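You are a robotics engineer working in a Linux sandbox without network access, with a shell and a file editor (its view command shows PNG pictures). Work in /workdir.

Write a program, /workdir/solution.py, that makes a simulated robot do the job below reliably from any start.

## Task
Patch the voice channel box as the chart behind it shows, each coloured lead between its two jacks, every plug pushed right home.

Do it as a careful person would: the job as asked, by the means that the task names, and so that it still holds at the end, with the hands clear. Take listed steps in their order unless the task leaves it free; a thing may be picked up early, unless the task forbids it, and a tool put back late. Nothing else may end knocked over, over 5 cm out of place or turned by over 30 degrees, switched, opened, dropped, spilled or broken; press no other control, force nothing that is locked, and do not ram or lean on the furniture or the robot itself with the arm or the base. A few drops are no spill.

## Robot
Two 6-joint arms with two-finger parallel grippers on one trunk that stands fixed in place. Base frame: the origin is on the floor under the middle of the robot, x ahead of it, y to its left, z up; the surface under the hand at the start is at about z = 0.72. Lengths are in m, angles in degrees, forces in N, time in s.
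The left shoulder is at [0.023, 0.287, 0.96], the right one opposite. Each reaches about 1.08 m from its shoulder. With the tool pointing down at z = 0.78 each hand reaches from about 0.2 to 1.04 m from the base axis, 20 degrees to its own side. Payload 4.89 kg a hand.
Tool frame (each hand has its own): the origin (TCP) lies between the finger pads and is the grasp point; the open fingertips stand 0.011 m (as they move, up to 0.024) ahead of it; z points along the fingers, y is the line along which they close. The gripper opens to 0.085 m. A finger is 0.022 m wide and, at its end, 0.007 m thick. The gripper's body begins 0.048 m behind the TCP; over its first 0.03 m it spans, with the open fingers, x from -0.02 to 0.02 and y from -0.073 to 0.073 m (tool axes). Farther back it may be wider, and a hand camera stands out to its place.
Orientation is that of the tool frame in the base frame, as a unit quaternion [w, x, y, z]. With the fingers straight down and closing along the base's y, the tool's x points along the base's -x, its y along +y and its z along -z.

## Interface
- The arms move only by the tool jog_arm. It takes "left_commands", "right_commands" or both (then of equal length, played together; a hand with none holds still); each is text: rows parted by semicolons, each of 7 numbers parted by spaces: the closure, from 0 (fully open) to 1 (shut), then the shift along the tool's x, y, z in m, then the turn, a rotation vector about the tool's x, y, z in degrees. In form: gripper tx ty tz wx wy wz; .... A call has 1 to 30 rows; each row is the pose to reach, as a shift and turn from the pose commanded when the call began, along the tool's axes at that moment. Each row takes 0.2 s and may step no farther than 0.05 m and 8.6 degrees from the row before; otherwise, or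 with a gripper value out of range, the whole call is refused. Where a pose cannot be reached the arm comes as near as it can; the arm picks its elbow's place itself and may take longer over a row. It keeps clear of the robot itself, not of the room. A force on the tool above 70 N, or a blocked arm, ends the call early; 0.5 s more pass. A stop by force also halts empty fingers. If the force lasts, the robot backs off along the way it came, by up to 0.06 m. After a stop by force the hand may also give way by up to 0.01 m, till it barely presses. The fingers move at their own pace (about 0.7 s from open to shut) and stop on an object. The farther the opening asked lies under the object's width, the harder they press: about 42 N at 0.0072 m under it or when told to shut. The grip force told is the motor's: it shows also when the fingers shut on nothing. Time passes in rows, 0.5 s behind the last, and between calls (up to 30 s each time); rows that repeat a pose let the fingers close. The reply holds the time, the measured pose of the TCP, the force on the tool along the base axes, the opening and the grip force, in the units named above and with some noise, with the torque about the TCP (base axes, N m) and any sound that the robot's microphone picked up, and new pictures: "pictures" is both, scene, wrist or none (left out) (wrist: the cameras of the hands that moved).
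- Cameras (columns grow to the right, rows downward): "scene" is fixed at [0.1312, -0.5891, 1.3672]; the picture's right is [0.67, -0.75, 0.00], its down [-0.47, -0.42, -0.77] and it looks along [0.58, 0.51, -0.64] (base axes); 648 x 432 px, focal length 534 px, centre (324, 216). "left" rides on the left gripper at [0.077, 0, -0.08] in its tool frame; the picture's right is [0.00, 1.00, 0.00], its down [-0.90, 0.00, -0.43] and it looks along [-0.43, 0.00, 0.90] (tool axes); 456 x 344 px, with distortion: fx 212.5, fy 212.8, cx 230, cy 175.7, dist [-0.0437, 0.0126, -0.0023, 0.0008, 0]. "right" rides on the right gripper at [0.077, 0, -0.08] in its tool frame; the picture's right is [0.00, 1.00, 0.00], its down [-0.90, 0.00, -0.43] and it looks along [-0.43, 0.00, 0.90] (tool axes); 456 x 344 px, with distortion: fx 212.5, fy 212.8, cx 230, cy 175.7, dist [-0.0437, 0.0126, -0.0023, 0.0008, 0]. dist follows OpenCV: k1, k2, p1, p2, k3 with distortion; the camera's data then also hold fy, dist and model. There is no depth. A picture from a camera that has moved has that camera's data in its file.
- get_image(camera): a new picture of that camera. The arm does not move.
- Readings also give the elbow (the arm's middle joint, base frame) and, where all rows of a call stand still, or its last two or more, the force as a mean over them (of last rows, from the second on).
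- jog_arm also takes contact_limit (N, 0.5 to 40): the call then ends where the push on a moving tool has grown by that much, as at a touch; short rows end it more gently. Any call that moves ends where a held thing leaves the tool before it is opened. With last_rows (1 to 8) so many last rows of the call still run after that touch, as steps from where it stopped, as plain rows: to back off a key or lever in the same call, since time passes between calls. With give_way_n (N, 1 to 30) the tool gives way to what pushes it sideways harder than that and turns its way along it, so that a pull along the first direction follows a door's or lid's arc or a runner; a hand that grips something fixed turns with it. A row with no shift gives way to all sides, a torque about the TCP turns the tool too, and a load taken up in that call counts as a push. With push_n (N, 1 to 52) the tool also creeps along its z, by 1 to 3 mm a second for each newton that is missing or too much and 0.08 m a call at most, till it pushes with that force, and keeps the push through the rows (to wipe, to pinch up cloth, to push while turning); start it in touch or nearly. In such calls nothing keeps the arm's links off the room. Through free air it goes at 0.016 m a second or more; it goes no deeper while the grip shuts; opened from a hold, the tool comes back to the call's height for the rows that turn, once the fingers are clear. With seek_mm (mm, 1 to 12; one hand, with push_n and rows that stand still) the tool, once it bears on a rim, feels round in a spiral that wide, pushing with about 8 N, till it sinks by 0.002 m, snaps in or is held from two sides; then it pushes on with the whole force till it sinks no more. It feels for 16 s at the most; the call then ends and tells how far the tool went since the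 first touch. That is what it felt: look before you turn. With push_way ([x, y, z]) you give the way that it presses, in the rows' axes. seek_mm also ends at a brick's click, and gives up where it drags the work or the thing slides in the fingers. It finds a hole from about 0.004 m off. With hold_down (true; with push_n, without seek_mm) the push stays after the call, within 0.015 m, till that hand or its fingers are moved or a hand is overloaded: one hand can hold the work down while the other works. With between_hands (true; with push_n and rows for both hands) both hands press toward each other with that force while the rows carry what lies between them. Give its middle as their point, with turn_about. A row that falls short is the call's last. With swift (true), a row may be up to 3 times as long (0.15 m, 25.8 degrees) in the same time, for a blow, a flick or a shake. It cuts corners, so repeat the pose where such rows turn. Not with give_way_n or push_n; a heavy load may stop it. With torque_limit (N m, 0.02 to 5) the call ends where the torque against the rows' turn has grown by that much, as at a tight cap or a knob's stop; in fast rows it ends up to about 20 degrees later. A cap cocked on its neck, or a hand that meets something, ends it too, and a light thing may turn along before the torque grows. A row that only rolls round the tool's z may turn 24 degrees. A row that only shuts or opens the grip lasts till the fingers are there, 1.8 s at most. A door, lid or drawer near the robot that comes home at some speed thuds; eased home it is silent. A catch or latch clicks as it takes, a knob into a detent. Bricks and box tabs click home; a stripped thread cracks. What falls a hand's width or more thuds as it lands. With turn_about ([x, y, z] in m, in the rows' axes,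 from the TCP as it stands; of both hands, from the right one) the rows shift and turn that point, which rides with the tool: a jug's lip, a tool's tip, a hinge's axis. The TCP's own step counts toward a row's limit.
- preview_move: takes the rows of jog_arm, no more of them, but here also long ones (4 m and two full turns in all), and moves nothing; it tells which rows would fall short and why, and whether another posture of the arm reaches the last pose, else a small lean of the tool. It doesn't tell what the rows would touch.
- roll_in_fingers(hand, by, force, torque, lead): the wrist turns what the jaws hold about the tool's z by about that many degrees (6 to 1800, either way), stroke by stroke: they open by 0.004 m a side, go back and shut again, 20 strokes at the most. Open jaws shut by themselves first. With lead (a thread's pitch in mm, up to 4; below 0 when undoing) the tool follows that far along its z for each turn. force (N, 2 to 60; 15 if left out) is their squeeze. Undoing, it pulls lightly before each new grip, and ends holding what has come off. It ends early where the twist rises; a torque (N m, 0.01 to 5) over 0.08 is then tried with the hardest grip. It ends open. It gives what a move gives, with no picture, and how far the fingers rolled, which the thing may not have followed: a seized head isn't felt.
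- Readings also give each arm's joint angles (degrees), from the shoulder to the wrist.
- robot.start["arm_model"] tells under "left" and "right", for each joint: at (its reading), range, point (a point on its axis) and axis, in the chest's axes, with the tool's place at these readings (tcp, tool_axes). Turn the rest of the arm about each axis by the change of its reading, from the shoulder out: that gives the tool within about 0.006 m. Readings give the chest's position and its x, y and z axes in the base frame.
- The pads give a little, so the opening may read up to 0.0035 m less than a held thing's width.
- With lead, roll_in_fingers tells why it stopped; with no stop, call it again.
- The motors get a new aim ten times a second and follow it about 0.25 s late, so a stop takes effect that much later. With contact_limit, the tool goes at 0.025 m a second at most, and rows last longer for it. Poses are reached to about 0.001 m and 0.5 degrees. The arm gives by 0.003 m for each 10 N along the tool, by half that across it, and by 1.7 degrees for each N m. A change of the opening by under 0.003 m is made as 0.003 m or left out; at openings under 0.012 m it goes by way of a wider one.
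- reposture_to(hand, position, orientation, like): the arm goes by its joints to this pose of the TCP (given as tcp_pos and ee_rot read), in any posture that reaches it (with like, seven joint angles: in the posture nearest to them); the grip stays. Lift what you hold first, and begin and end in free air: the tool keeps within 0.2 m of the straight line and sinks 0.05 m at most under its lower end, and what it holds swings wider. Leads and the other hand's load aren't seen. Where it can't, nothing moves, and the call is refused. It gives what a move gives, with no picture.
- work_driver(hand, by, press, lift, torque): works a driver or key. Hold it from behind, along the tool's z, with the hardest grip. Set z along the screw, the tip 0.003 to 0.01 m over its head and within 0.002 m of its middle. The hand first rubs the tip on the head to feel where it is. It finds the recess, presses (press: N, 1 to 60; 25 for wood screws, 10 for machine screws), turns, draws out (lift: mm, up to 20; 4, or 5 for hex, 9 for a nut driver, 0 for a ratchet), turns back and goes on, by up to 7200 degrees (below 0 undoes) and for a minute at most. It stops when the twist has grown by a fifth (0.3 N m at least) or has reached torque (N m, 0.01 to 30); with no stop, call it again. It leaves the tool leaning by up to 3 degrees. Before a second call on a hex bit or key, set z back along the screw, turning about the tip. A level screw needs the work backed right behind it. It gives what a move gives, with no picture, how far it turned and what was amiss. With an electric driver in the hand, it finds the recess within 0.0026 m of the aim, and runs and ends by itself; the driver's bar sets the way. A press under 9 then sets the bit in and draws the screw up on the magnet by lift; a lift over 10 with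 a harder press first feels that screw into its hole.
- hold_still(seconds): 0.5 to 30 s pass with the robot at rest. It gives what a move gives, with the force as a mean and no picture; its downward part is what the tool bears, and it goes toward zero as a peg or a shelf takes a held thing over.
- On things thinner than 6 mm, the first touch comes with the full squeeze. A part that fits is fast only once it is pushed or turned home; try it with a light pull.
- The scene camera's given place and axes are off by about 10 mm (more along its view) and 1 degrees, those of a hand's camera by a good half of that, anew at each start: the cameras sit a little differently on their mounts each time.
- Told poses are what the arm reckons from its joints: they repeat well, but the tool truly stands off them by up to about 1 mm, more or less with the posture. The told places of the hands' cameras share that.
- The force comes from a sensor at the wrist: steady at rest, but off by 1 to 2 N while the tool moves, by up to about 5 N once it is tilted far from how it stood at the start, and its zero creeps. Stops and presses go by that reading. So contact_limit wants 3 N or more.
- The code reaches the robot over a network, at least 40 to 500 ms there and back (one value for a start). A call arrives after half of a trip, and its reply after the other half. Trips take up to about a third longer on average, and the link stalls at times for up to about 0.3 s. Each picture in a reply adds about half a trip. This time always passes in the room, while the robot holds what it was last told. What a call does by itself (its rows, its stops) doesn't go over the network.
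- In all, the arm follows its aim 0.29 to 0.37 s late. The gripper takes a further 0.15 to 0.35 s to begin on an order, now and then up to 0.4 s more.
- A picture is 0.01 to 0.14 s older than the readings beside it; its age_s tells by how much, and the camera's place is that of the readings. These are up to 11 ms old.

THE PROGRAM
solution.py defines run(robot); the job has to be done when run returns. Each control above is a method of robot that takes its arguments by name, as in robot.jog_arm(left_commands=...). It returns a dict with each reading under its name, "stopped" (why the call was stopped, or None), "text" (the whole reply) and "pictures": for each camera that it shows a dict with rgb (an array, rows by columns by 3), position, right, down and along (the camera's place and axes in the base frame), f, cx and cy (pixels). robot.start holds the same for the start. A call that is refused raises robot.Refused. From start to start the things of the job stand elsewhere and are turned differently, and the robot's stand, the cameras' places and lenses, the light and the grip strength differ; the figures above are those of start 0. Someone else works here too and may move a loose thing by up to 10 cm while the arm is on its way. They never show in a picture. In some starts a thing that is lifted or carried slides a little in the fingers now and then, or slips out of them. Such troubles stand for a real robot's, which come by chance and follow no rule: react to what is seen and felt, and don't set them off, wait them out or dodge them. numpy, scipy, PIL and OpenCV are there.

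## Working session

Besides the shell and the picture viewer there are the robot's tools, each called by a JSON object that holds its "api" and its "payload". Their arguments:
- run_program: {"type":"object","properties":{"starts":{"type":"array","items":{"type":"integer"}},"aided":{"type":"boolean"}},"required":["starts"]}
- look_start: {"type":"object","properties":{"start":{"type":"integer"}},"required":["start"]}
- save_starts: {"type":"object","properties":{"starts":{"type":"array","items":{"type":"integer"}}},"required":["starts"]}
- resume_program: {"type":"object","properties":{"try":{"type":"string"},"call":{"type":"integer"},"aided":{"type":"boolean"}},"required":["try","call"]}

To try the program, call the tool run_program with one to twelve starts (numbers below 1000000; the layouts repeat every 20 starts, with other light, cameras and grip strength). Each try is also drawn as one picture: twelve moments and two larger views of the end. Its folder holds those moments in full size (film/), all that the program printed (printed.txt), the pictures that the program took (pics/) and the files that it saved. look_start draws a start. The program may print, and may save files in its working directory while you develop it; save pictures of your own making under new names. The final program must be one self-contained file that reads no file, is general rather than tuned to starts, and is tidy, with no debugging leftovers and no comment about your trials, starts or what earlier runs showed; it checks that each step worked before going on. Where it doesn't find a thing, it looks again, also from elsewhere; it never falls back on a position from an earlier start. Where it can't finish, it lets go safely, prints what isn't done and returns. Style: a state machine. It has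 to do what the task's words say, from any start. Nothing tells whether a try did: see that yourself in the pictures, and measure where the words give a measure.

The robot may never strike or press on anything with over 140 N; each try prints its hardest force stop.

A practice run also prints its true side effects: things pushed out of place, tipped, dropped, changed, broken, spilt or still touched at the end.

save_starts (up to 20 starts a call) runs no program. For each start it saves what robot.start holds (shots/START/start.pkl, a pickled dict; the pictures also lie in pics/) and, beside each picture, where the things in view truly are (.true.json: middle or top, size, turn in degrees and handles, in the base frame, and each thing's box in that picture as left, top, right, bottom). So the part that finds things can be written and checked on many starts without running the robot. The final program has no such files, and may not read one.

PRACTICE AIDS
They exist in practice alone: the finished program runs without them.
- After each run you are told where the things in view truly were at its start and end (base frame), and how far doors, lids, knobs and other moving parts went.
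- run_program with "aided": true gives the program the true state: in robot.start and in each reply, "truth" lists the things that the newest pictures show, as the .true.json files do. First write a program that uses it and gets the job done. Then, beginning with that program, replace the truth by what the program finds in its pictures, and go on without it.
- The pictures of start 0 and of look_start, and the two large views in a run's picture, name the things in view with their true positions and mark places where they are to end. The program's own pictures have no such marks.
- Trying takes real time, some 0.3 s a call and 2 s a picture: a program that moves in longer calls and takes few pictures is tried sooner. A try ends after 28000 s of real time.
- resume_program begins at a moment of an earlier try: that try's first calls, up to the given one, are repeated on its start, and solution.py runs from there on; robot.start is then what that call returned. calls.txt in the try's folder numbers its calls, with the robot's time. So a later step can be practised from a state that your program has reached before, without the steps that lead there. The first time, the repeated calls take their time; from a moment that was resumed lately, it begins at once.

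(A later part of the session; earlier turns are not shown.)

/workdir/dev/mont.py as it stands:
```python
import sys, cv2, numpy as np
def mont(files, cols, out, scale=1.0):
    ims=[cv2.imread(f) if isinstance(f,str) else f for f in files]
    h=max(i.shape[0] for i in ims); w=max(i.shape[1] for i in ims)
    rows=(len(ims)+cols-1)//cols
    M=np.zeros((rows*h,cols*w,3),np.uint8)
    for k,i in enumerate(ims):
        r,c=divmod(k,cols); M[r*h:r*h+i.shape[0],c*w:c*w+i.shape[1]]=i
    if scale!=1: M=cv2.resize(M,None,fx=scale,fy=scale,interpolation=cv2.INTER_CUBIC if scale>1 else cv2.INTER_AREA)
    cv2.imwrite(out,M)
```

View /workdir/dev/m0.png

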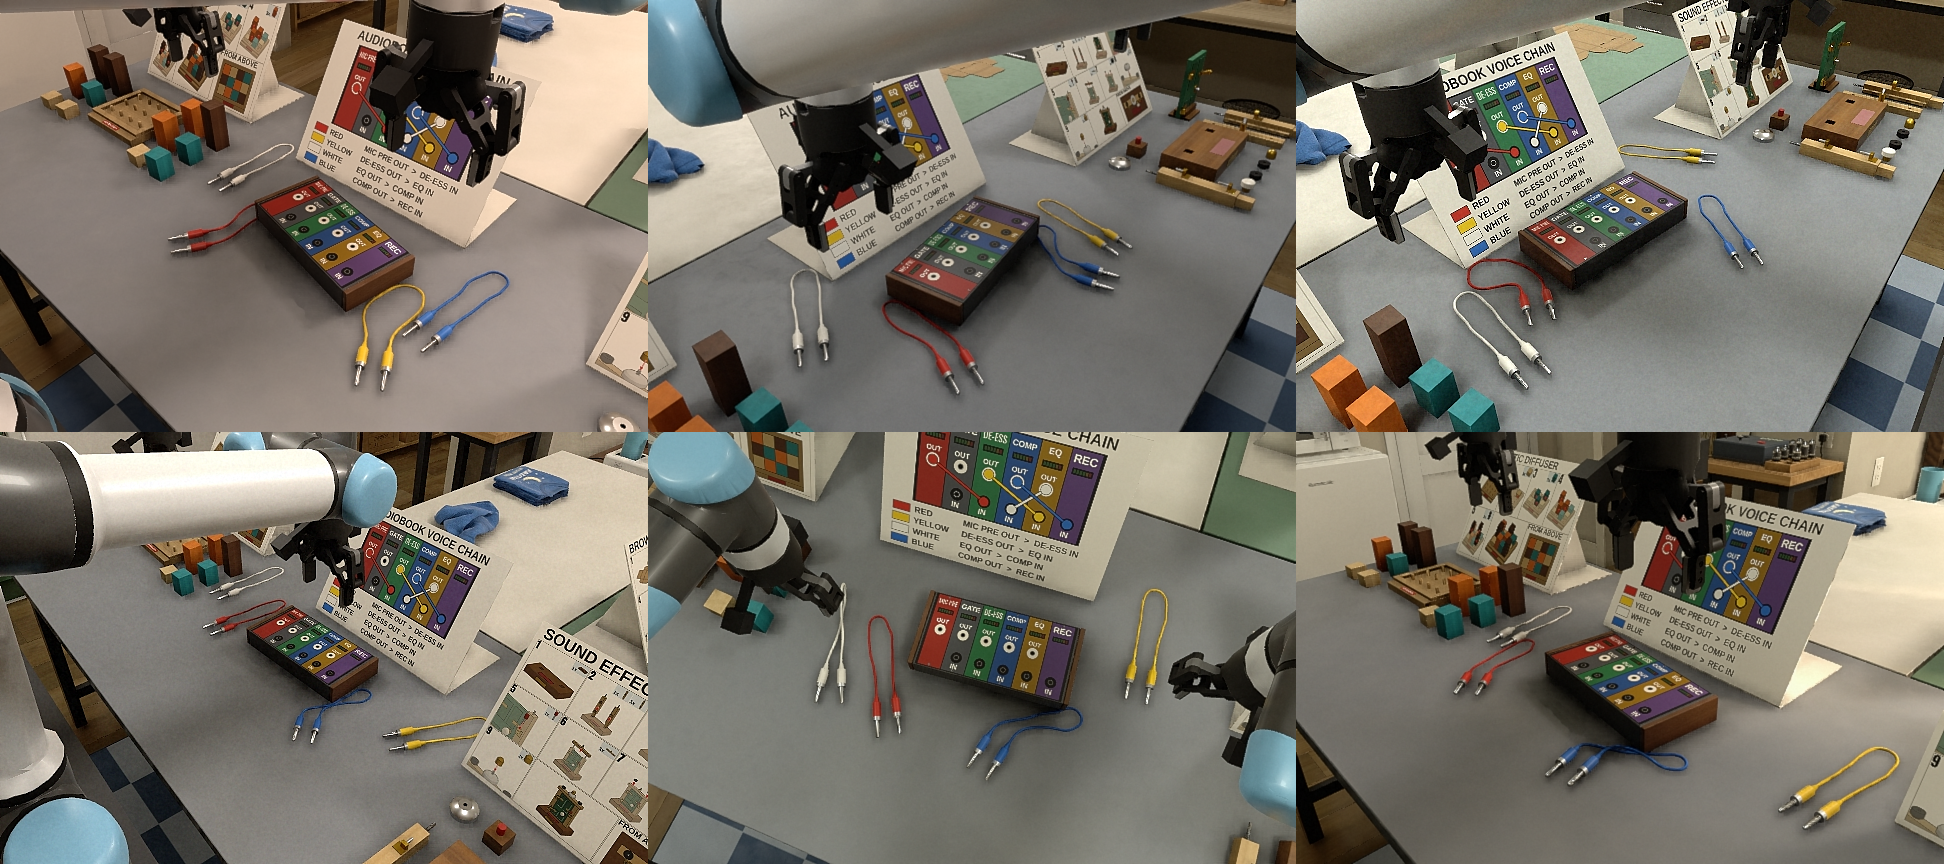

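View /workdir/dev/m1.png

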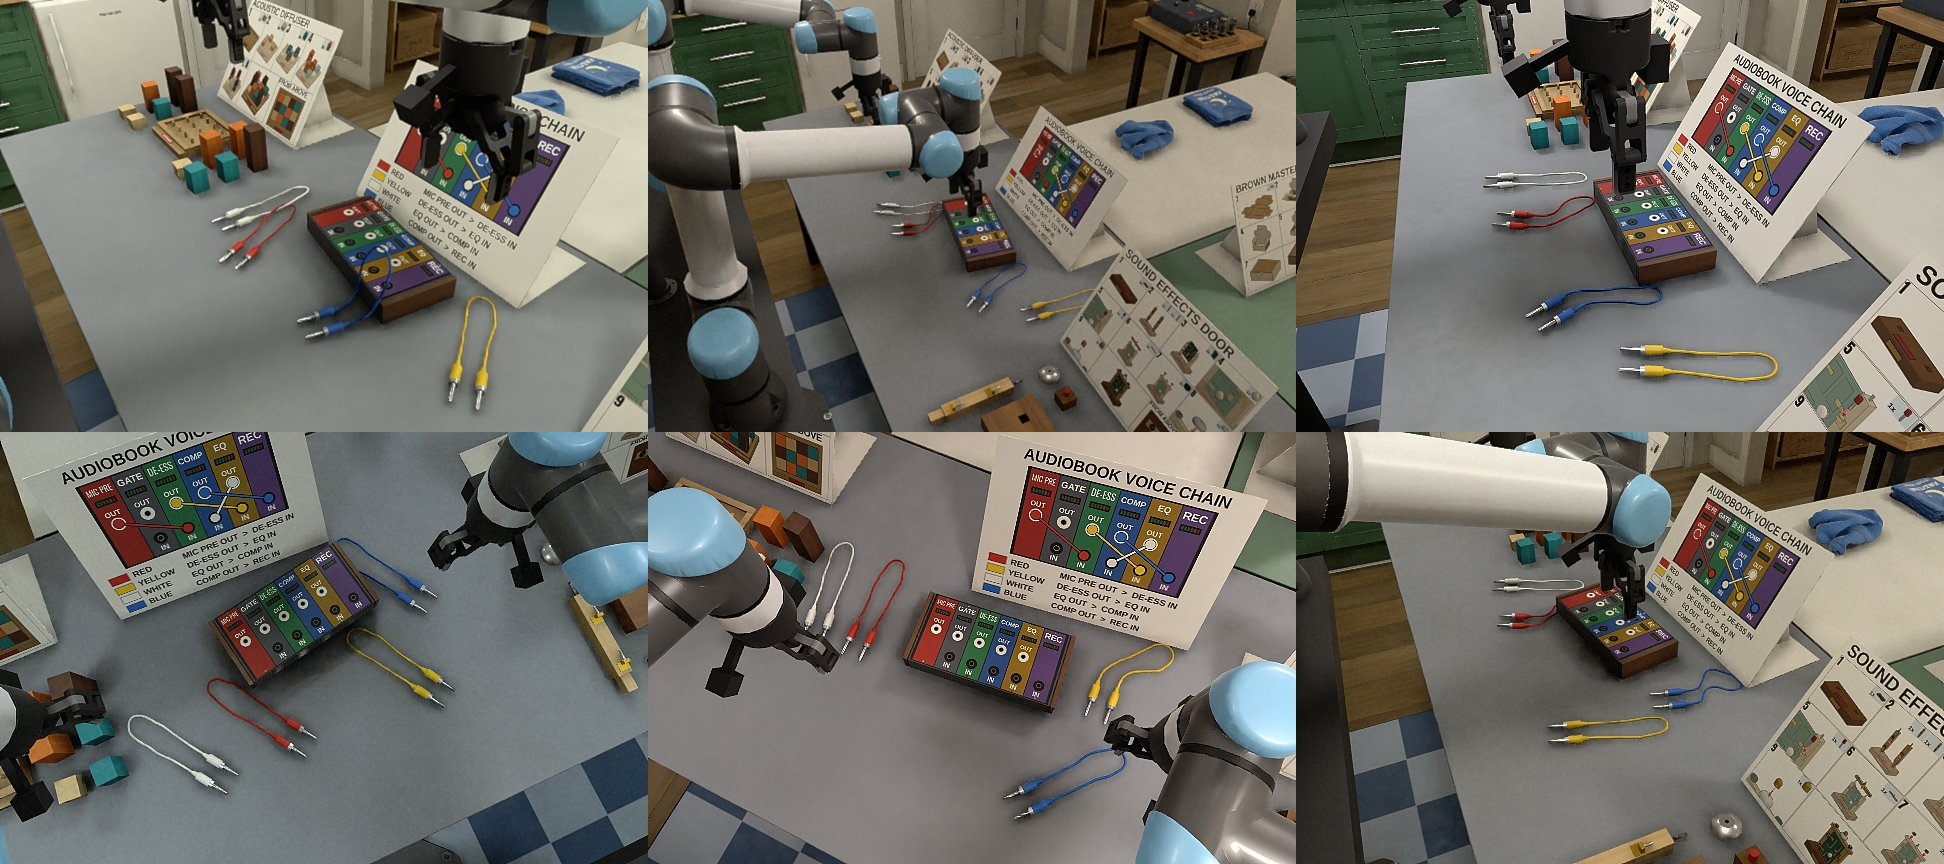

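View /workdir/dev/m2.png

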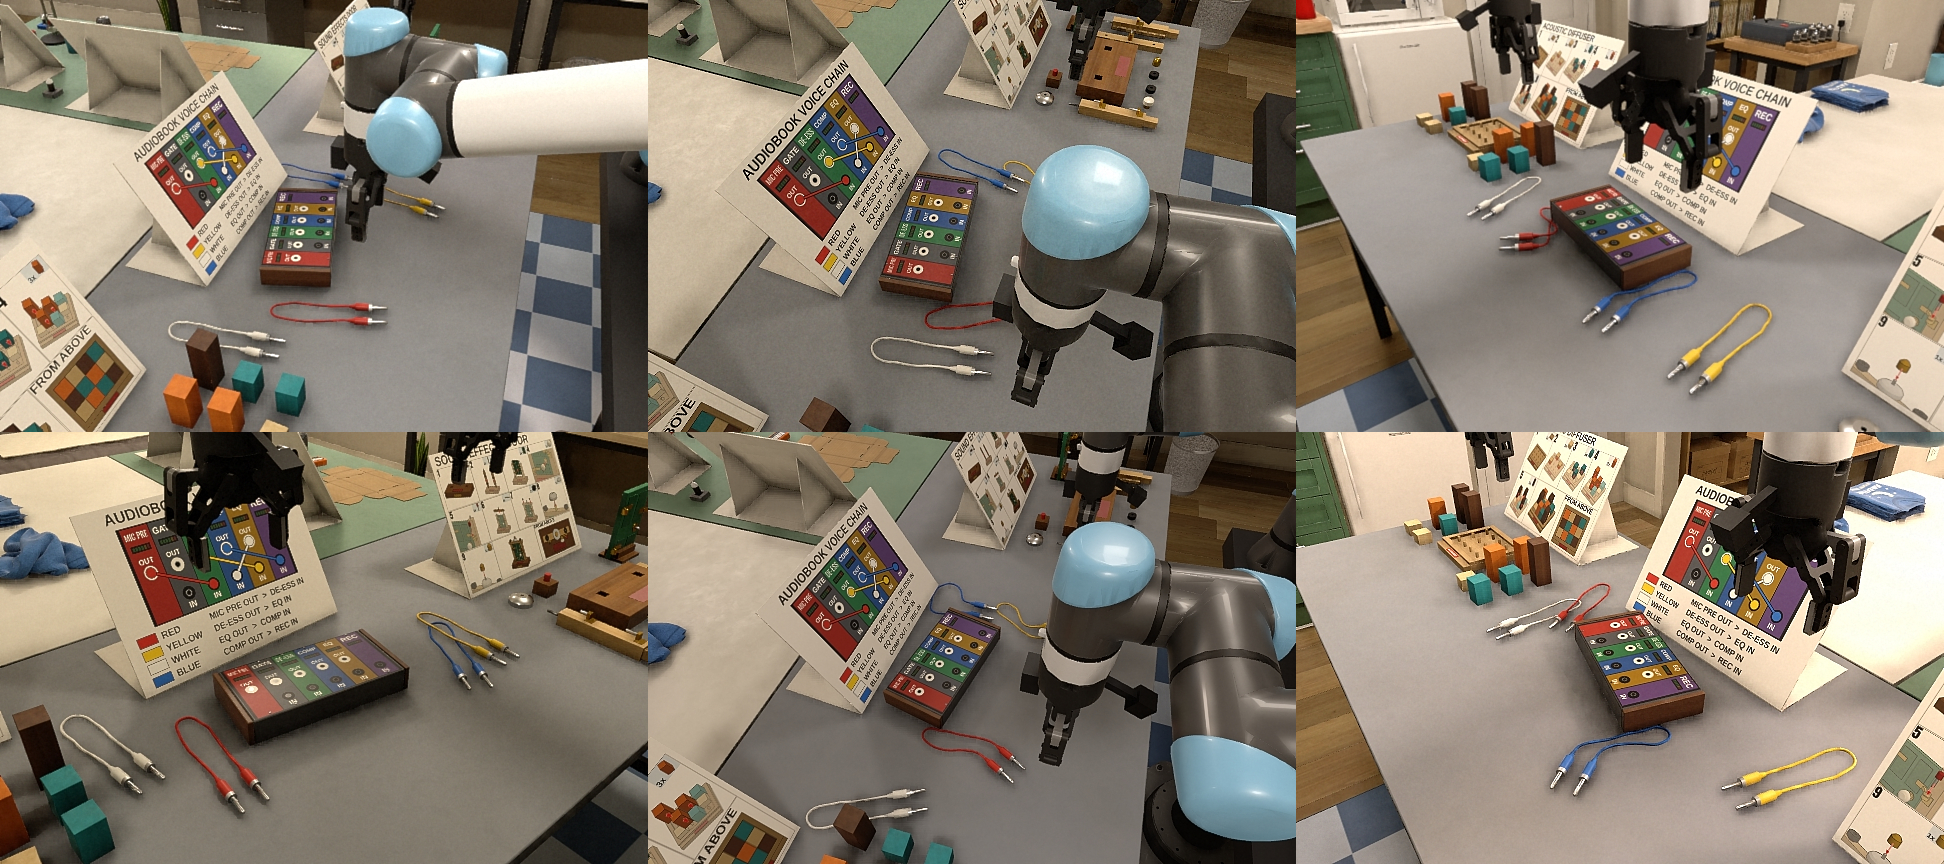

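```bash
cd /workdir/dev; python3 -c "
import json,pickle,numpy as np
for i in range(20):
    seen={}
    for c in ('scene','left','right'):
        for t in json.load(open(f'../shots/{i}/pics/000_{c}.true.json'))['things']:
            seen[(t['name'],tuple(t.get('centre',t.get('top',[]))))]=t
    s=pickle.load(open(f'../shots/{i}/start.pkl','rb'))
    print('==',i,'L',s['left_tcp_pos'],s['left_ee_rot'],'R',s['right_tcp_pos'],s['right_ee_rot'],'chest',s['chest position'],s['chest axes'][0], s['pictures']['left']['f'],s['pictures']['right']['f'])
    for (n,c),t in sorted(seen.items()):
        if 'lead' in n: continue
        print('   ',n,c,t.get('yaw'),t.get('tilt'), t.get('size') if 'plug' not in n else '')
"; python3 -c "
from mont import *
a=cv2.imread('../shots/10/pics/000_scene.png')
cv2.imwrite('z.png',cv2.resize(a[:320,130:620],None,fx=3.5,fy=3.5,interpolation=cv2.INTER_CUBIC))
mont([f'../shots/{i}/pics/000_scene.png' for i in (18,19)],2,'m3.png',1.4)
"
```

```text
== 0 L [0.6084, 0.1292, 1.0018] [0.0, 0.0, 1.0, 0.0] R [0.5275, -0.3745, 1.076] [0.001, 0.0, 1.0, -0.002] chest [-0.0001, -0.0001, 0.9602] [1.0, -0.0002, 0.0] 212.5 212.5
    blue jumper plug (0.6, -0.386, 0.727) -98.0 90 
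    blue jumper plug (0.605, -0.35, 0.727) -98.0 90 
    low diffuser block (0.585, 0.275, 0.747) -87.0 0 [0.038, 0.038, 0.055]
    low diffuser block (0.66, 0.275, 0.747) -88.0 0 [0.038, 0.038, 0.055]
    medium diffuser block (0.66, 0.35, 0.76) -87.0 0 [0.038, 0.038, 0.08]
    red jumper plug (0.481, 0.042, 0.727) -120.0 90 
    red jumper plug (0.498, 0.073, 0.727) -120.0 90 
    tall diffuser block (0.735, 0.275, 0.772) -94.0 0 [0.038, 0.038, 0.105]
    white jumper plug (0.657, 0.134, 0.727) -90.0 90 
    white jumper plug (0.657, 0.17, 0.727) -90.0 90 
    yellow jumper plug (0.491, -0.329, 0.727) -62.0 90 
    yellow jumper plug (0.508, -0.36, 0.727) -62.0 90 
== 1 L [0.6677, 0.2809, 0.9804] [0.0, 0.0, 1.0, 0.0] R [0.6326, -0.3264, 1.0523] [0.0, 0.0, 1.0, 0.0] chest [-0.0, -0.0001, 0.9601] [1.0, -0.0002, 0.0] 212.5 212.5
    blue jumper plug (0.527, -0.074, 0.727) -80.0 90 
    blue jumper plug (0.533, -0.109, 0.727) -80.0 90 
    low diffuser block (0.635, 0.425, 0.747) -87.0 0 [0.038, 0.038, 0.055]
    low diffuser block (0.71, 0.425, 0.747) -88.0 0 [0.038, 0.038, 0.055]
    medium diffuser block (0.71, 0.5, 0.76) -87.0 0 [0.038, 0.038, 0.08]
    red jumper plug (0.574, 0.188, 0.727) -115.0 90 
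    red jumper plug (0.59, 0.221, 0.727) -115.0 90 
    tall diffuser block (0.785, 0.425, 0.772) -94.0 0 [0.038, 0.038, 0.105]
    white jumper plug (0.769, 0.29, 0.727) -123.0 90 
    white jumper plug (0.789, 0.32, 0.727) -123.0 90 
    yellow jumper plug (0.552, -0.213, 0.727) -105.0 90 
    yellow jumper plug (0.561, -0.178, 0.727) -105.0 90 
== 2 L [0.6524, 0.3705, 0.9969] [0.0, 0.001, 1.0, -0.001] R [0.5375, -0.1588, 1.0105] [0.0, 0.0, 1.0, 0.0] chest [-0.0001, -0.0, 0.96] [1.0, -0.0002, 0.0] 212.5 212.5
    blue jumper plug (0.464, -0.084, 0.727) -129.0 90 
    blue jumper plug (0.486, -0.056, 0.727) -129.0 90 
    low diffuser block (0.585, 0.425, 0.747) -87.0 0 [0.038, 0.038, 0.055]
    low diffuser block (0.66, 0.425, 0.747) -88.0 0 [0.038, 0.038, 0.055]
    medium diffuser block (0.66, 0.5, 0.76) -87.0 0 [0.038, 0.038, 0.08]
    red jumper plug (0.661, 0.216, 0.727) -124.0 90 
    red jumper plug (0.681, 0.245, 0.727) -124.0 90 
    tall diffuser block (0.735, 0.425, 0.772) -94.0 0 [0.038, 0.038, 0.105]
    white jumper plug (0.604, 0.304, 0.727) -102.0 90 
    white jumper plug (0.612, 0.339, 0.727) -102.0 90 
    yellow jumper plug (0.693, -0.294, 0.727) -68.0 90 
    yellow jumper plug (0.706, -0.328, 0.727) -68.0 90 
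== 3 L [0.5192, 0.2107, 1.0735] [0.0, 0.001, 1.0, -0.001] R [0.5563, -0.2463, 1.0581] [0.0, 0.0, 1.0, 0.0] chest [-0.0, -0.0, 0.9601] [1.0, -0.0002, 0.0] 212.5 212.5
    blue jumper plug (0.52, -0.206, 0.727) -50.0 90 
    blue jumper plug (0.543, -0.233, 0.727) -50.0 90 
    low diffuser block (0.585, 0.375, 0.747) -87.0 0 [0.038, 0.038, 0.055]
    low diffuser block (0.66, 0.375, 0.747) -88.0 0 [0.038, 0.038, 0.055]
    red jumper plug (0.573, 0.16, 0.727) -91.0 90 
    red jumper plug (0.574, 0.196, 0.727) -91.0 90 
    tall diffuser block (0.735, 0.375, 0.772) -94.0 0 [0.038, 0.038, 0.105]
    voice channel box (0.674, -0.048, 0.743) -85.0 0 [0.28, 0.14, 0.047]
    white jumper plug (0.663, 0.317, 0.727) -87.0 90 
    white jumper plug (0.665, 0.281, 0.727) -87.0 90 
    yellow jumper plug (0.654, -0.372, 0.727) -113.0 90 
    yellow jumper plug (0.668, -0.339, 0.727) -113.0 90 
== 4 L [0.5815, 0.2083, 0.9767] [0.0, 0.0, 1.0, 0.0] R [0.6372, -0.3461, 0.996] [0.0, 0.0, 1.0, 0.0] chest [0.0001, -0.0, 0.9601] [1.0, -0.0002, 0.0] 212.5 212.5
    bell dome (0.63, -0.535, 0.729) -90.0 0 [0.05, 0.05, 0.018]
    blue jumper plug (0.506, -0.118, 0.727) -102.0 90 
    blue jumper plug (0.513, -0.082, 0.727) -102.0 90 
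    low diffuser block (0.585, 0.375, 0.747) -87.0 0 [0.038, 0.038, 0.055]
    low diffuser block (0.66, 0.375, 0.747) -88.0 0 [0.038, 0.038, 0.055]
    red jumper plug (0.501, 0.1, 0.727) -63.0 90 
    red jumper plug (0.52, 0.071, 0.727) -59.0 90 
    tall diffuser block (0.735, 0.375, 0.772) -94.0 0 [0.038, 0.038, 0.105]
    white jumper plug (0.519, 0.217, 0.727) -73.0 90 
    white jumper plug (0.532, 0.183, 0.727) 139.0 90 
    yellow jumper plug (0.723, -0.283, 0.727) -85.0 90 
    yellow jumper plug (0.727, -0.318, 0.727) -85.0 90 
== 5 L [0.683, 0.2516, 0.9929] [-0.001, -0.001, 1.0, 0.0] R [0.5624, -0.247, 1.0354] [0.0, 0.0, 1.0, 0.0] chest [0.0, 0.0001, 0.9601] [1.0, -0.0002, 0.0] 212.5 212.5
    blue jumper plug (0.537, -0.101, 0.727) -75.0 90 
    blue jumper plug (0.546, -0.135, 0.727) -75.0 90 
    low diffuser block (0.635, 0.375, 0.747) -87.0 0 [0.038, 0.038, 0.055]
    low diffuser block (0.71, 0.375, 0.747) -88.0 0 [0.038, 0.038, 0.055]
    medium diffuser block (0.71, 0.45, 0.76) -87.0 0 [0.038, 0.038, 0.08]
    red jumper plug (0.549, 0.183, 0.727) -51.0 90 
    red jumper plug (0.572, 0.155, 0.727) -51.0 90 
    tall diffuser block (0.785, 0.375, 0.772) -94.0 0 [0.038, 0.038, 0.105]
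    white jumper plug (0.696, 0.291, 0.727) -78.0 90 
    white jumper plug (0.704, 0.256, 0.727) -78.0 90 
    yellow jumper plug (0.698, -0.401, 0.727) -96.0 90 
    yellow jumper plug (0.702, -0.365, 0.727) -96.0 90 
== 6 L [0.5455, 0.1286, 1.0787] [0.001, 0.0, 1.0, 0.0] R [0.5937, -0.3279, 1.0508] [0.0, 0.0, 1.0, 0.0] chest [-0.0001, -0.0, 0.96] [1.0, -0.0002, 0.0] 212.5 212.5
    blue jumper plug (0.518, -0.183, 0.727) -102.0 90 
    blue jumper plug (0.525, -0.148, 0.727) -102.0 90 
    low diffuser block (0.535, 0.325, 0.747) -87.0 0 [0.038, 0.038, 0.055]
    low diffuser block (0.61, 0.325, 0.747) -88.0 0 [0.038, 0.038, 0.055]
    red jumper plug (0.489, 0.076, 0.727) -67.0 90 
    red jumper plug (0.505, 0.044, 0.727) -63.0 90 
    tall diffuser block (0.685, 0.325, 0.772) -94.0 0 [0.038, 0.038, 0.105]
    voice channel box (0.686, -0.097, 0.743) -99.0 0 [0.28, 0.14, 0.047]
    white jumper plug (0.535, 0.184, 0.727) -88.0 90 
    white jumper plug (0.539, 0.147, 0.727) -90.0 90 
    yellow jumper plug (0.607, -0.363, 0.727) -57.0 90 
    yellow jumper plug (0.626, -0.393, 0.727) -57.0 90 
== 7 L [0.5415, 0.1451, 1.0429] [0.0, 0.0, 1.0, 0.0] R [0.5941, -0.319, 1.0729] [0.0, 0.0, 1.0, 0.0] chest [0.0, 0.0, 0.9601] [1.0, -0.0002, 0.0] 212.5 212.5
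    blue jumper plug (0.628, -0.301, 0.727) -56.0 90 
    blue jumper plug (0.648, -0.33, 0.727) -56.0 90 
    low diffuser block (0.635, 0.325, 0.747) -87.0 0 [0.038, 0.038, 0.055]
    low diffuser block (0.71, 0.325, 0.747) -88.0 0 [0.038, 0.038, 0.055]
    red jumper plug (0.556, 0.019, 0.727) -111.0 90 
    red jumper plug (0.569, 0.052, 0.727) -111.0 90 
    short diffuser block (0.635, 0.4, 0.735) -94.0 0 [0.038, 0.038, 0.03]
    tall diffuser block (0.785, 0.325, 0.772) -94.0 0 [0.038, 0.038, 0.105]
    white jumper plug (0.54, 0.135, 0.727) -125.0 90 
    white jumper plug (0.56, 0.165, 0.727) -125.0 90 
    yellow jumper plug (0.747, -0.43, 0.727) -95.0 90 
    yellow jumper plug (0.75, -0.394, 0.727) -95.0 90 
== 8 L [0.5715, 0.2263, 0.9894] [0.0, 0.001, 1.0, 0.0] R [0.622, -0.3137, 1.0539] [0.0, 0.0, 1.0, 0.0] chest [-0.0, -0.0002, 0.96] [1.0, -0.0002, 0.0] 212.5 212.5
    blue jumper plug (0.549, -0.173, 0.727) -67.0 90 
    blue jumper plug (0.563, -0.207, 0.727) -67.0 90 
    low diffuser block (0.635, 0.375, 0.747) -87.0 0 [0.038, 0.038, 0.055]
    low diffuser block (0.71, 0.375, 0.747) -88.0 0 [0.038, 0.038, 0.055]
    red jumper plug (0.524, 0.058, 0.727) -112.0 90 
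    red jumper plug (0.537, 0.092, 0.727) -112.0 90 
    short diffuser block (0.635, 0.45, 0.735) -94.0 0 [0.038, 0.038, 0.03]
    tall diffuser block (0.785, 0.375, 0.772) -94.0 0 [0.038, 0.038, 0.105]
    white jumper plug (0.521, 0.209, 0.727) -100.0 90 
    white jumper plug (0.527, 0.244, 0.727) -100.0 90 
    yellow jumper plug (0.658, -0.335, 0.727) -110.0 90 
    yellow jumper plug (0.671, -0.301, 0.727) -110.0 90 
== 9 L [0.6622, 0.3081, 1.0417] [-0.002, 0.0, 1.0, 0.001] R [0.6822, -0.2781, 0.9827] [0.0, 0.001, 1.0, 0.0] chest [-0.0002, 0.0, 0.96] [1.0, -0.0002, 0.0] 212.5 212.5
    blue jumper plug (0.701, -0.239, 0.727) -59.0 90 
    blue jumper plug (0.72, -0.269, 0.727) -59.0 90 
    low diffuser block (0.635, 0.375, 0.747) -87.0 0 [0.038, 0.038, 0.055]
    low diffuser block (0.71, 0.375, 0.747) -88.0 0 [0.038, 0.038, 0.055]
    medium diffuser block (0.71, 0.45, 0.76) -87.0 0 [0.038, 0.038, 0.08]
    red jumper plug (0.549, 0.077, 0.727) -56.0 90 
    red jumper plug (0.57, 0.047, 0.727) -56.0 90 
    tall diffuser block (0.785, 0.375, 0.772) -94.0 0 [0.038, 0.038, 0.105]
    white jumper plug (0.547, 0.229, 0.727) -54.0 90 
    white jumper plug (0.568, 0.199, 0.727) -54.0 90 
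    yellow jumper plug (0.529, -0.189, 0.727) -59.0 90 
    yellow jumper plug (0.548, -0.22, 0.727) -59.0 90 
== 10 L [0.5384, 0.1567, 1.0087] [0.0, 0.0, 1.0, 0.0] R [0.6112, -0.3209, 0.9749] [0.001, -0.001, 1.0, 0.0] chest [-0.0, 0.0001, 0.96] [1.0, -0.0002, 0.0] 212.5 212.5
    bell dome (0.68, -0.535, 0.729) -90.0 0 [0.05, 0.05, 0.018]
    blue jumper plug (0.517, -0.218, 0.727) -130.0 90 
    blue jumper plug (0.54, -0.191, 0.727) -130.0 90 
    hinge post (0.501, -0.527, 0.741) -90.0 90 [0.028, 0.042, 0.227]
    locking pin (0.675, -0.61, 0.745) -90.0 0 [0.014, 0.014, 0.042]
    low diffuser block (0.635, 0.375, 0.747) -87.0 0 [0.038, 0.038, 0.055]
    red jumper plug (0.655, 0.211, 0.727) -86.0 90 
    red jumper plug (0.657, 0.175, 0.727) -86.0 90 
    white jumper plug (0.648, 0.297, 0.727) -77.0 90 
    white jumper plug (0.656, 0.262, 0.727) -77.0 90 
    yellow jumper plug (0.738, -0.24, 0.727) -88.0 90 
    yellow jumper plug (0.739, -0.276, 0.727) -88.0 90 
== 11 L [0.5834, 0.3202, 0.9835] [0.0, 0.0, 1.0, 0.0] R [0.6254, -0.1358, 0.9812] [0.0, 0.0, 1.0, 0.001] chest [0.0001, -0.0002, 0.9599] [1.0, -0.0002, 0.0] 212.5 212.5
    blue jumper plug (0.727, -0.164, 0.727) -105.0 90 
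    blue jumper plug (0.736, -0.13, 0.727) -105.0 90 
    low diffuser block (0.635, 0.475, 0.747) -87.0 0 [0.038, 0.038, 0.055]
    low diffuser block (0.71, 0.475, 0.747) -88.0 0 [0.038, 0.038, 0.055]
    red jumper plug (0.52, 0.202, 0.727) -114.0 90 
    red jumper plug (0.535, 0.234, 0.727) -114.0 90 
    tall diffuser block (0.785, 0.475, 0.772) -94.0 0 [0.038, 0.038, 0.105]
    voice channel box (0.718, 0.09, 0.743) -81.0 0 [0.28, 0.14, 0.047]
    white jumper plug (0.548, 0.349, 0.727) -110.0 90 
    white jumper plug (0.56, 0.383, 0.727) -110.0 90 
    yellow jumper plug (0.516, -0.169, 0.727) -106.0 90 
    yellow jumper plug (0.526, -0.135, 0.727) -106.0 90 
== 12 L [0.5599, 0.2229, 1.0192] [0.001, 0.0, 1.0, 0.0] R [0.6624, -0.381, 1.075] [0.0, 0.0, 1.0, -0.001] chest [-0.0001, 0.0001, 0.96] [1.0, -0.0002, 0.0] 212.5 212.5
    blue jumper plug (0.754, -0.273, 0.727) -94.0 90 
    blue jumper plug (0.757, -0.237, 0.727) -94.0 90 
    low diffuser block (0.635, 0.375, 0.747) -87.0 0 [0.038, 0.038, 0.055]
    low diffuser block (0.71, 0.375, 0.747) -88.0 0 [0.038, 0.038, 0.055]
    red jumper plug (0.566, 0.166, 0.727) -75.0 90 
    red jumper plug (0.575, 0.131, 0.727) -75.0 90 
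    short diffuser block (0.635, 0.45, 0.735) -94.0 0 [0.038, 0.038, 0.03]
    tall diffuser block (0.785, 0.375, 0.772) -94.0 0 [0.038, 0.038, 0.105]
    white jumper plug (0.725, 0.299, 0.727) -85.0 90 
    white jumper plug (0.728, 0.263, 0.727) -85.0 90 
    yellow jumper plug (0.529, -0.232, 0.727) -104.0 90 
    yellow jumper plug (0.538, -0.197, 0.727) -104.0 90 
== 13 L [0.5124, 0.3414, 1.0108] [0.0, 0.001, 1.0, 0.0] R [0.5784, -0.1424, 1.0652] [0.0, 0.0, 1.0, 0.0] chest [0.0002, -0.0001, 0.96] [1.0, -0.0002, 0.0] 212.5 212.5
    blue jumper plug (0.681, -0.142, 0.727) -99.0 90 
    blue jumper plug (0.686, -0.107, 0.727) -99.0 90 
    low diffuser block (0.635, 0.475, 0.747) -87.0 0 [0.038, 0.038, 0.055]
    low diffuser block (0.71, 0.475, 0.747) -88.0 0 [0.038, 0.038, 0.055]
    medium diffuser block (0.71, 0.55, 0.76) -87.0 0 [0.038, 0.038, 0.08]
    red jumper plug (0.55, 0.18, 0.727) -62.0 90 
    red jumper plug (0.567, 0.148, 0.727) -62.0 90 
    short diffuser block (0.635, 0.55, 0.735) -94.0 0 [0.038, 0.038, 0.03]
    white jumper plug (0.609, 0.31, 0.727) -78.0 90 
    white jumper plug (0.616, 0.275, 0.727) -78.0 90 
    yellow jumper plug (0.524, -0.143, 0.727) -67.0 90 
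    yellow jumper plug (0.539, -0.176, 0.727) -67.0 90 
== 14 L [0.6429, 0.1541, 1.0003] [-0.001, 0.0, 1.0, 0.0] R [0.5673, -0.34, 1.0093] [-0.001, 0.0, 1.0, -0.001] chest [0.0001, 0.0, 0.9599] [1.0, -0.0002, 0.0] 212.5 212.5
    blue jumper plug (0.561, -0.22, 0.727) -71.0 90 
    blue jumper plug (0.572, -0.254, 0.727) -71.0 90 
    low diffuser block (0.635, 0.325, 0.747) -87.0 0 [0.038, 0.038, 0.055]
    low diffuser block (0.71, 0.325, 0.747) -88.0 0 [0.038, 0.038, 0.055]
    red jumper plug (0.544, 0.008, 0.727) -118.0 90 
    red jumper plug (0.561, 0.039, 0.727) -118.0 90 
    tall diffuser block (0.785, 0.325, 0.772) -94.0 0 [0.038, 0.038, 0.105]
    voice channel box (0.705, -0.076, 0.743) -96.0 0 [0.28, 0.14, 0.047]
    white jumper plug (0.548, 0.19, 0.727) -63.0 90 
    white jumper plug (0.564, 0.158, 0.727) -63.0 90 
    yellow jumper plug (0.592, -0.381, 0.727) -81.0 90 
    yellow jumper plug (0.598, -0.416, 0.727) -81.0 90 
== 15 L [0.6009, 0.2597, 1.0546] [0.0, 0.0, 1.0, 0.0] R [0.6665, -0.2141, 1.0337] [0.0, 0.0, 1.0, 0.0] chest [0.0, 0.0002, 0.9601] [1.0, -0.0002, 0.0] 212.5 212.5
    bell dome (0.68, -0.435, 0.729) -90.0 0 [0.05, 0.05, 0.018]
    blue jumper plug (0.563, -0.162, 0.727) -117.0 90 
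    blue jumper plug (0.58, -0.13, 0.727) -119.0 90 
    low diffuser block (0.635, 0.475, 0.747) -87.0 0 [0.038, 0.038, 0.055]
    low diffuser block (0.71, 0.475, 0.747) -88.0 0 [0.038, 0.038, 0.055]
    red jumper plug (0.595, 0.272, 0.727) -93.0 90 
    red jumper plug (0.597, 0.308, 0.727) -93.0 90 
    voice channel box (0.709, 0.086, 0.743) -99.0 0 [0.28, 0.14, 0.047]
    white jumper plug (0.708, 0.402, 0.727) -80.0 90 
    white jumper plug (0.714, 0.366, 0.727) -80.0 90 
    yellow jumper plug (0.59, -0.256, 0.727) -93.0 90 
    yellow jumper plug (0.591, -0.217, 0.727) -88.0 89 
== 16 L [0.505, 0.328, 1.0263] [-0.001, 0.0, 1.0, 0.0] R [0.5392, -0.1527, 0.9833] [0.0, 0.0, 1.0, 0.0] chest [-0.0001, 0.0002, 0.9598] [1.0, -0.0002, 0.0] 212.5 212.5
    blue jumper plug (0.741, -0.131, 0.727) -91.0 90 
    blue jumper plug (0.741, -0.095, 0.727) -91.0 90 
    hinge post (0.501, -0.427, 0.741) -90.0 90 [0.028, 0.042, 0.227]
    low diffuser block (0.635, 0.475, 0.747) -87.0 0 [0.038, 0.038, 0.055]
    low diffuser block (0.71, 0.475, 0.747) -88.0 0 [0.038, 0.038, 0.055]
    red jumper plug (0.569, 0.25, 0.727) -115.0 90 
    red jumper plug (0.584, 0.283, 0.727) -115.0 90 
    short diffuser block (0.635, 0.55, 0.735) -94.0 0 [0.038, 0.038, 0.03]
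    white jumper plug (0.721, 0.41, 0.727) -63.0 90 
    white jumper plug (0.738, 0.378, 0.727) -63.0 90 
    yellow jumper plug (0.542, -0.089, 0.727) -66.0 90 
    yellow jumper plug (0.557, -0.122, 0.727) -66.0 90 
== 17 L [0.6508, 0.2557, 1.0376] [0.0, 0.0, 1.0, 0.0] R [0.6895, -0.3591, 1.0447] [0.001, 0.0, 1.0, -0.002] chest [0.0001, -0.0002, 0.96] [1.0, -0.0002, 0.0] 212.5 212.5
    blue jumper plug (0.526, -0.167, 0.727) -56.0 90 
    blue jumper plug (0.546, -0.197, 0.727) -56.0 90 
    low diffuser block (0.635, 0.375, 0.747) -87.0 0 [0.038, 0.038, 0.055]
    low diffuser block (0.71, 0.375, 0.747) -88.0 0 [0.038, 0.038, 0.055]
    medium diffuser block (0.71, 0.45, 0.76) -87.0 0 [0.038, 0.038, 0.08]
    red jumper plug (0.729, 0.196, 0.727) -60.0 89 
    red jumper plug (0.749, 0.164, 0.727) -60.0 90 
    tall diffuser block (0.785, 0.375, 0.772) -94.0 0 [0.038, 0.038, 0.105]
    white jumper plug (0.623, 0.243, 0.727) -83.0 90 
    white jumper plug (0.627, 0.207, 0.727) -83.0 90 
    yellow jumper plug (0.719, -0.369, 0.727) -102.0 90 
    yellow jumper plug (0.726, -0.334, 0.727) -102.0 90 
== 18 L [0.5754, 0.3234, 1.0401] [0.0, 0.0, 1.0, 0.0] R [0.5266, -0.1915, 1.0304] [0.0, 0.0, 1.0, 0.0] chest [-0.0003, -0.0, 0.9601] [1.0, -0.0002, 0.0] 212.5 212.5
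    blue jumper plug (0.528, -0.095, 0.727) -77.0 90 
    blue jumper plug (0.536, -0.13, 0.727) -77.0 90 
    low diffuser block (0.585, 0.425, 0.747) -87.0 0 [0.038, 0.038, 0.055]
    low diffuser block (0.66, 0.425, 0.747) -88.0 0 [0.038, 0.038, 0.055]
    medium diffuser block (0.66, 0.5, 0.76) -87.0 0 [0.038, 0.038, 0.08]
    red jumper plug (0.473, 0.198, 0.727) -72.0 90 
    red jumper plug (0.484, 0.163, 0.727) -72.0 90 
    tall diffuser block (0.735, 0.425, 0.772) -94.0 0 [0.038, 0.038, 0.105]
    white jumper plug (0.481, 0.308, 0.727) -73.0 90 
    white jumper plug (0.492, 0.273, 0.727) -73.0 90 
    yellow jumper plug (0.61, -0.339, 0.727) -116.0 90 
    yellow jumper plug (0.627, -0.307, 0.727) -116.0 90 
== 19 L [0.6311, 0.214, 1.0237] [0.0, 0.0, 1.0, 0.0] R [0.5356, -0.1656, 1.0596] [0.0, 0.0, 1.0, 0.001] chest [0.0, -0.0003, 0.9599] [1.0, -0.0002, 0.0] 212.5 212.5
    blue jumper plug (0.496, -0.138, 0.727) -85.0 90 
    blue jumper plug (0.499, -0.173, 0.727) -85.0 90 
    low diffuser block (0.585, 0.425, 0.747) -87.0 0 [0.038, 0.038, 0.055]
    low diffuser block (0.66, 0.425, 0.747) -88.0 0 [0.038, 0.038, 0.055]
    red jumper plug (0.482, 0.212, 0.727) -58.0 90 
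    red jumper plug (0.501, 0.182, 0.727) -58.0 90 
    tall diffuser block (0.735, 0.425, 0.772) -94.0 0 [0.038, 0.038, 0.105]
    voice channel box (0.668, 0.013, 0.743) -70.0 0 [0.28, 0.14, 0.047]
    white jumper plug (0.707, 0.315, 0.727) -116.0 90 
    white jumper plug (0.723, 0.347, 0.727) -116.0 90 
    yellow jumper plug (0.619, -0.307, 0.727) -88.0 90 
    yellow jumper plug (0.62, -0.343, 0.727) -88.0 90 
```

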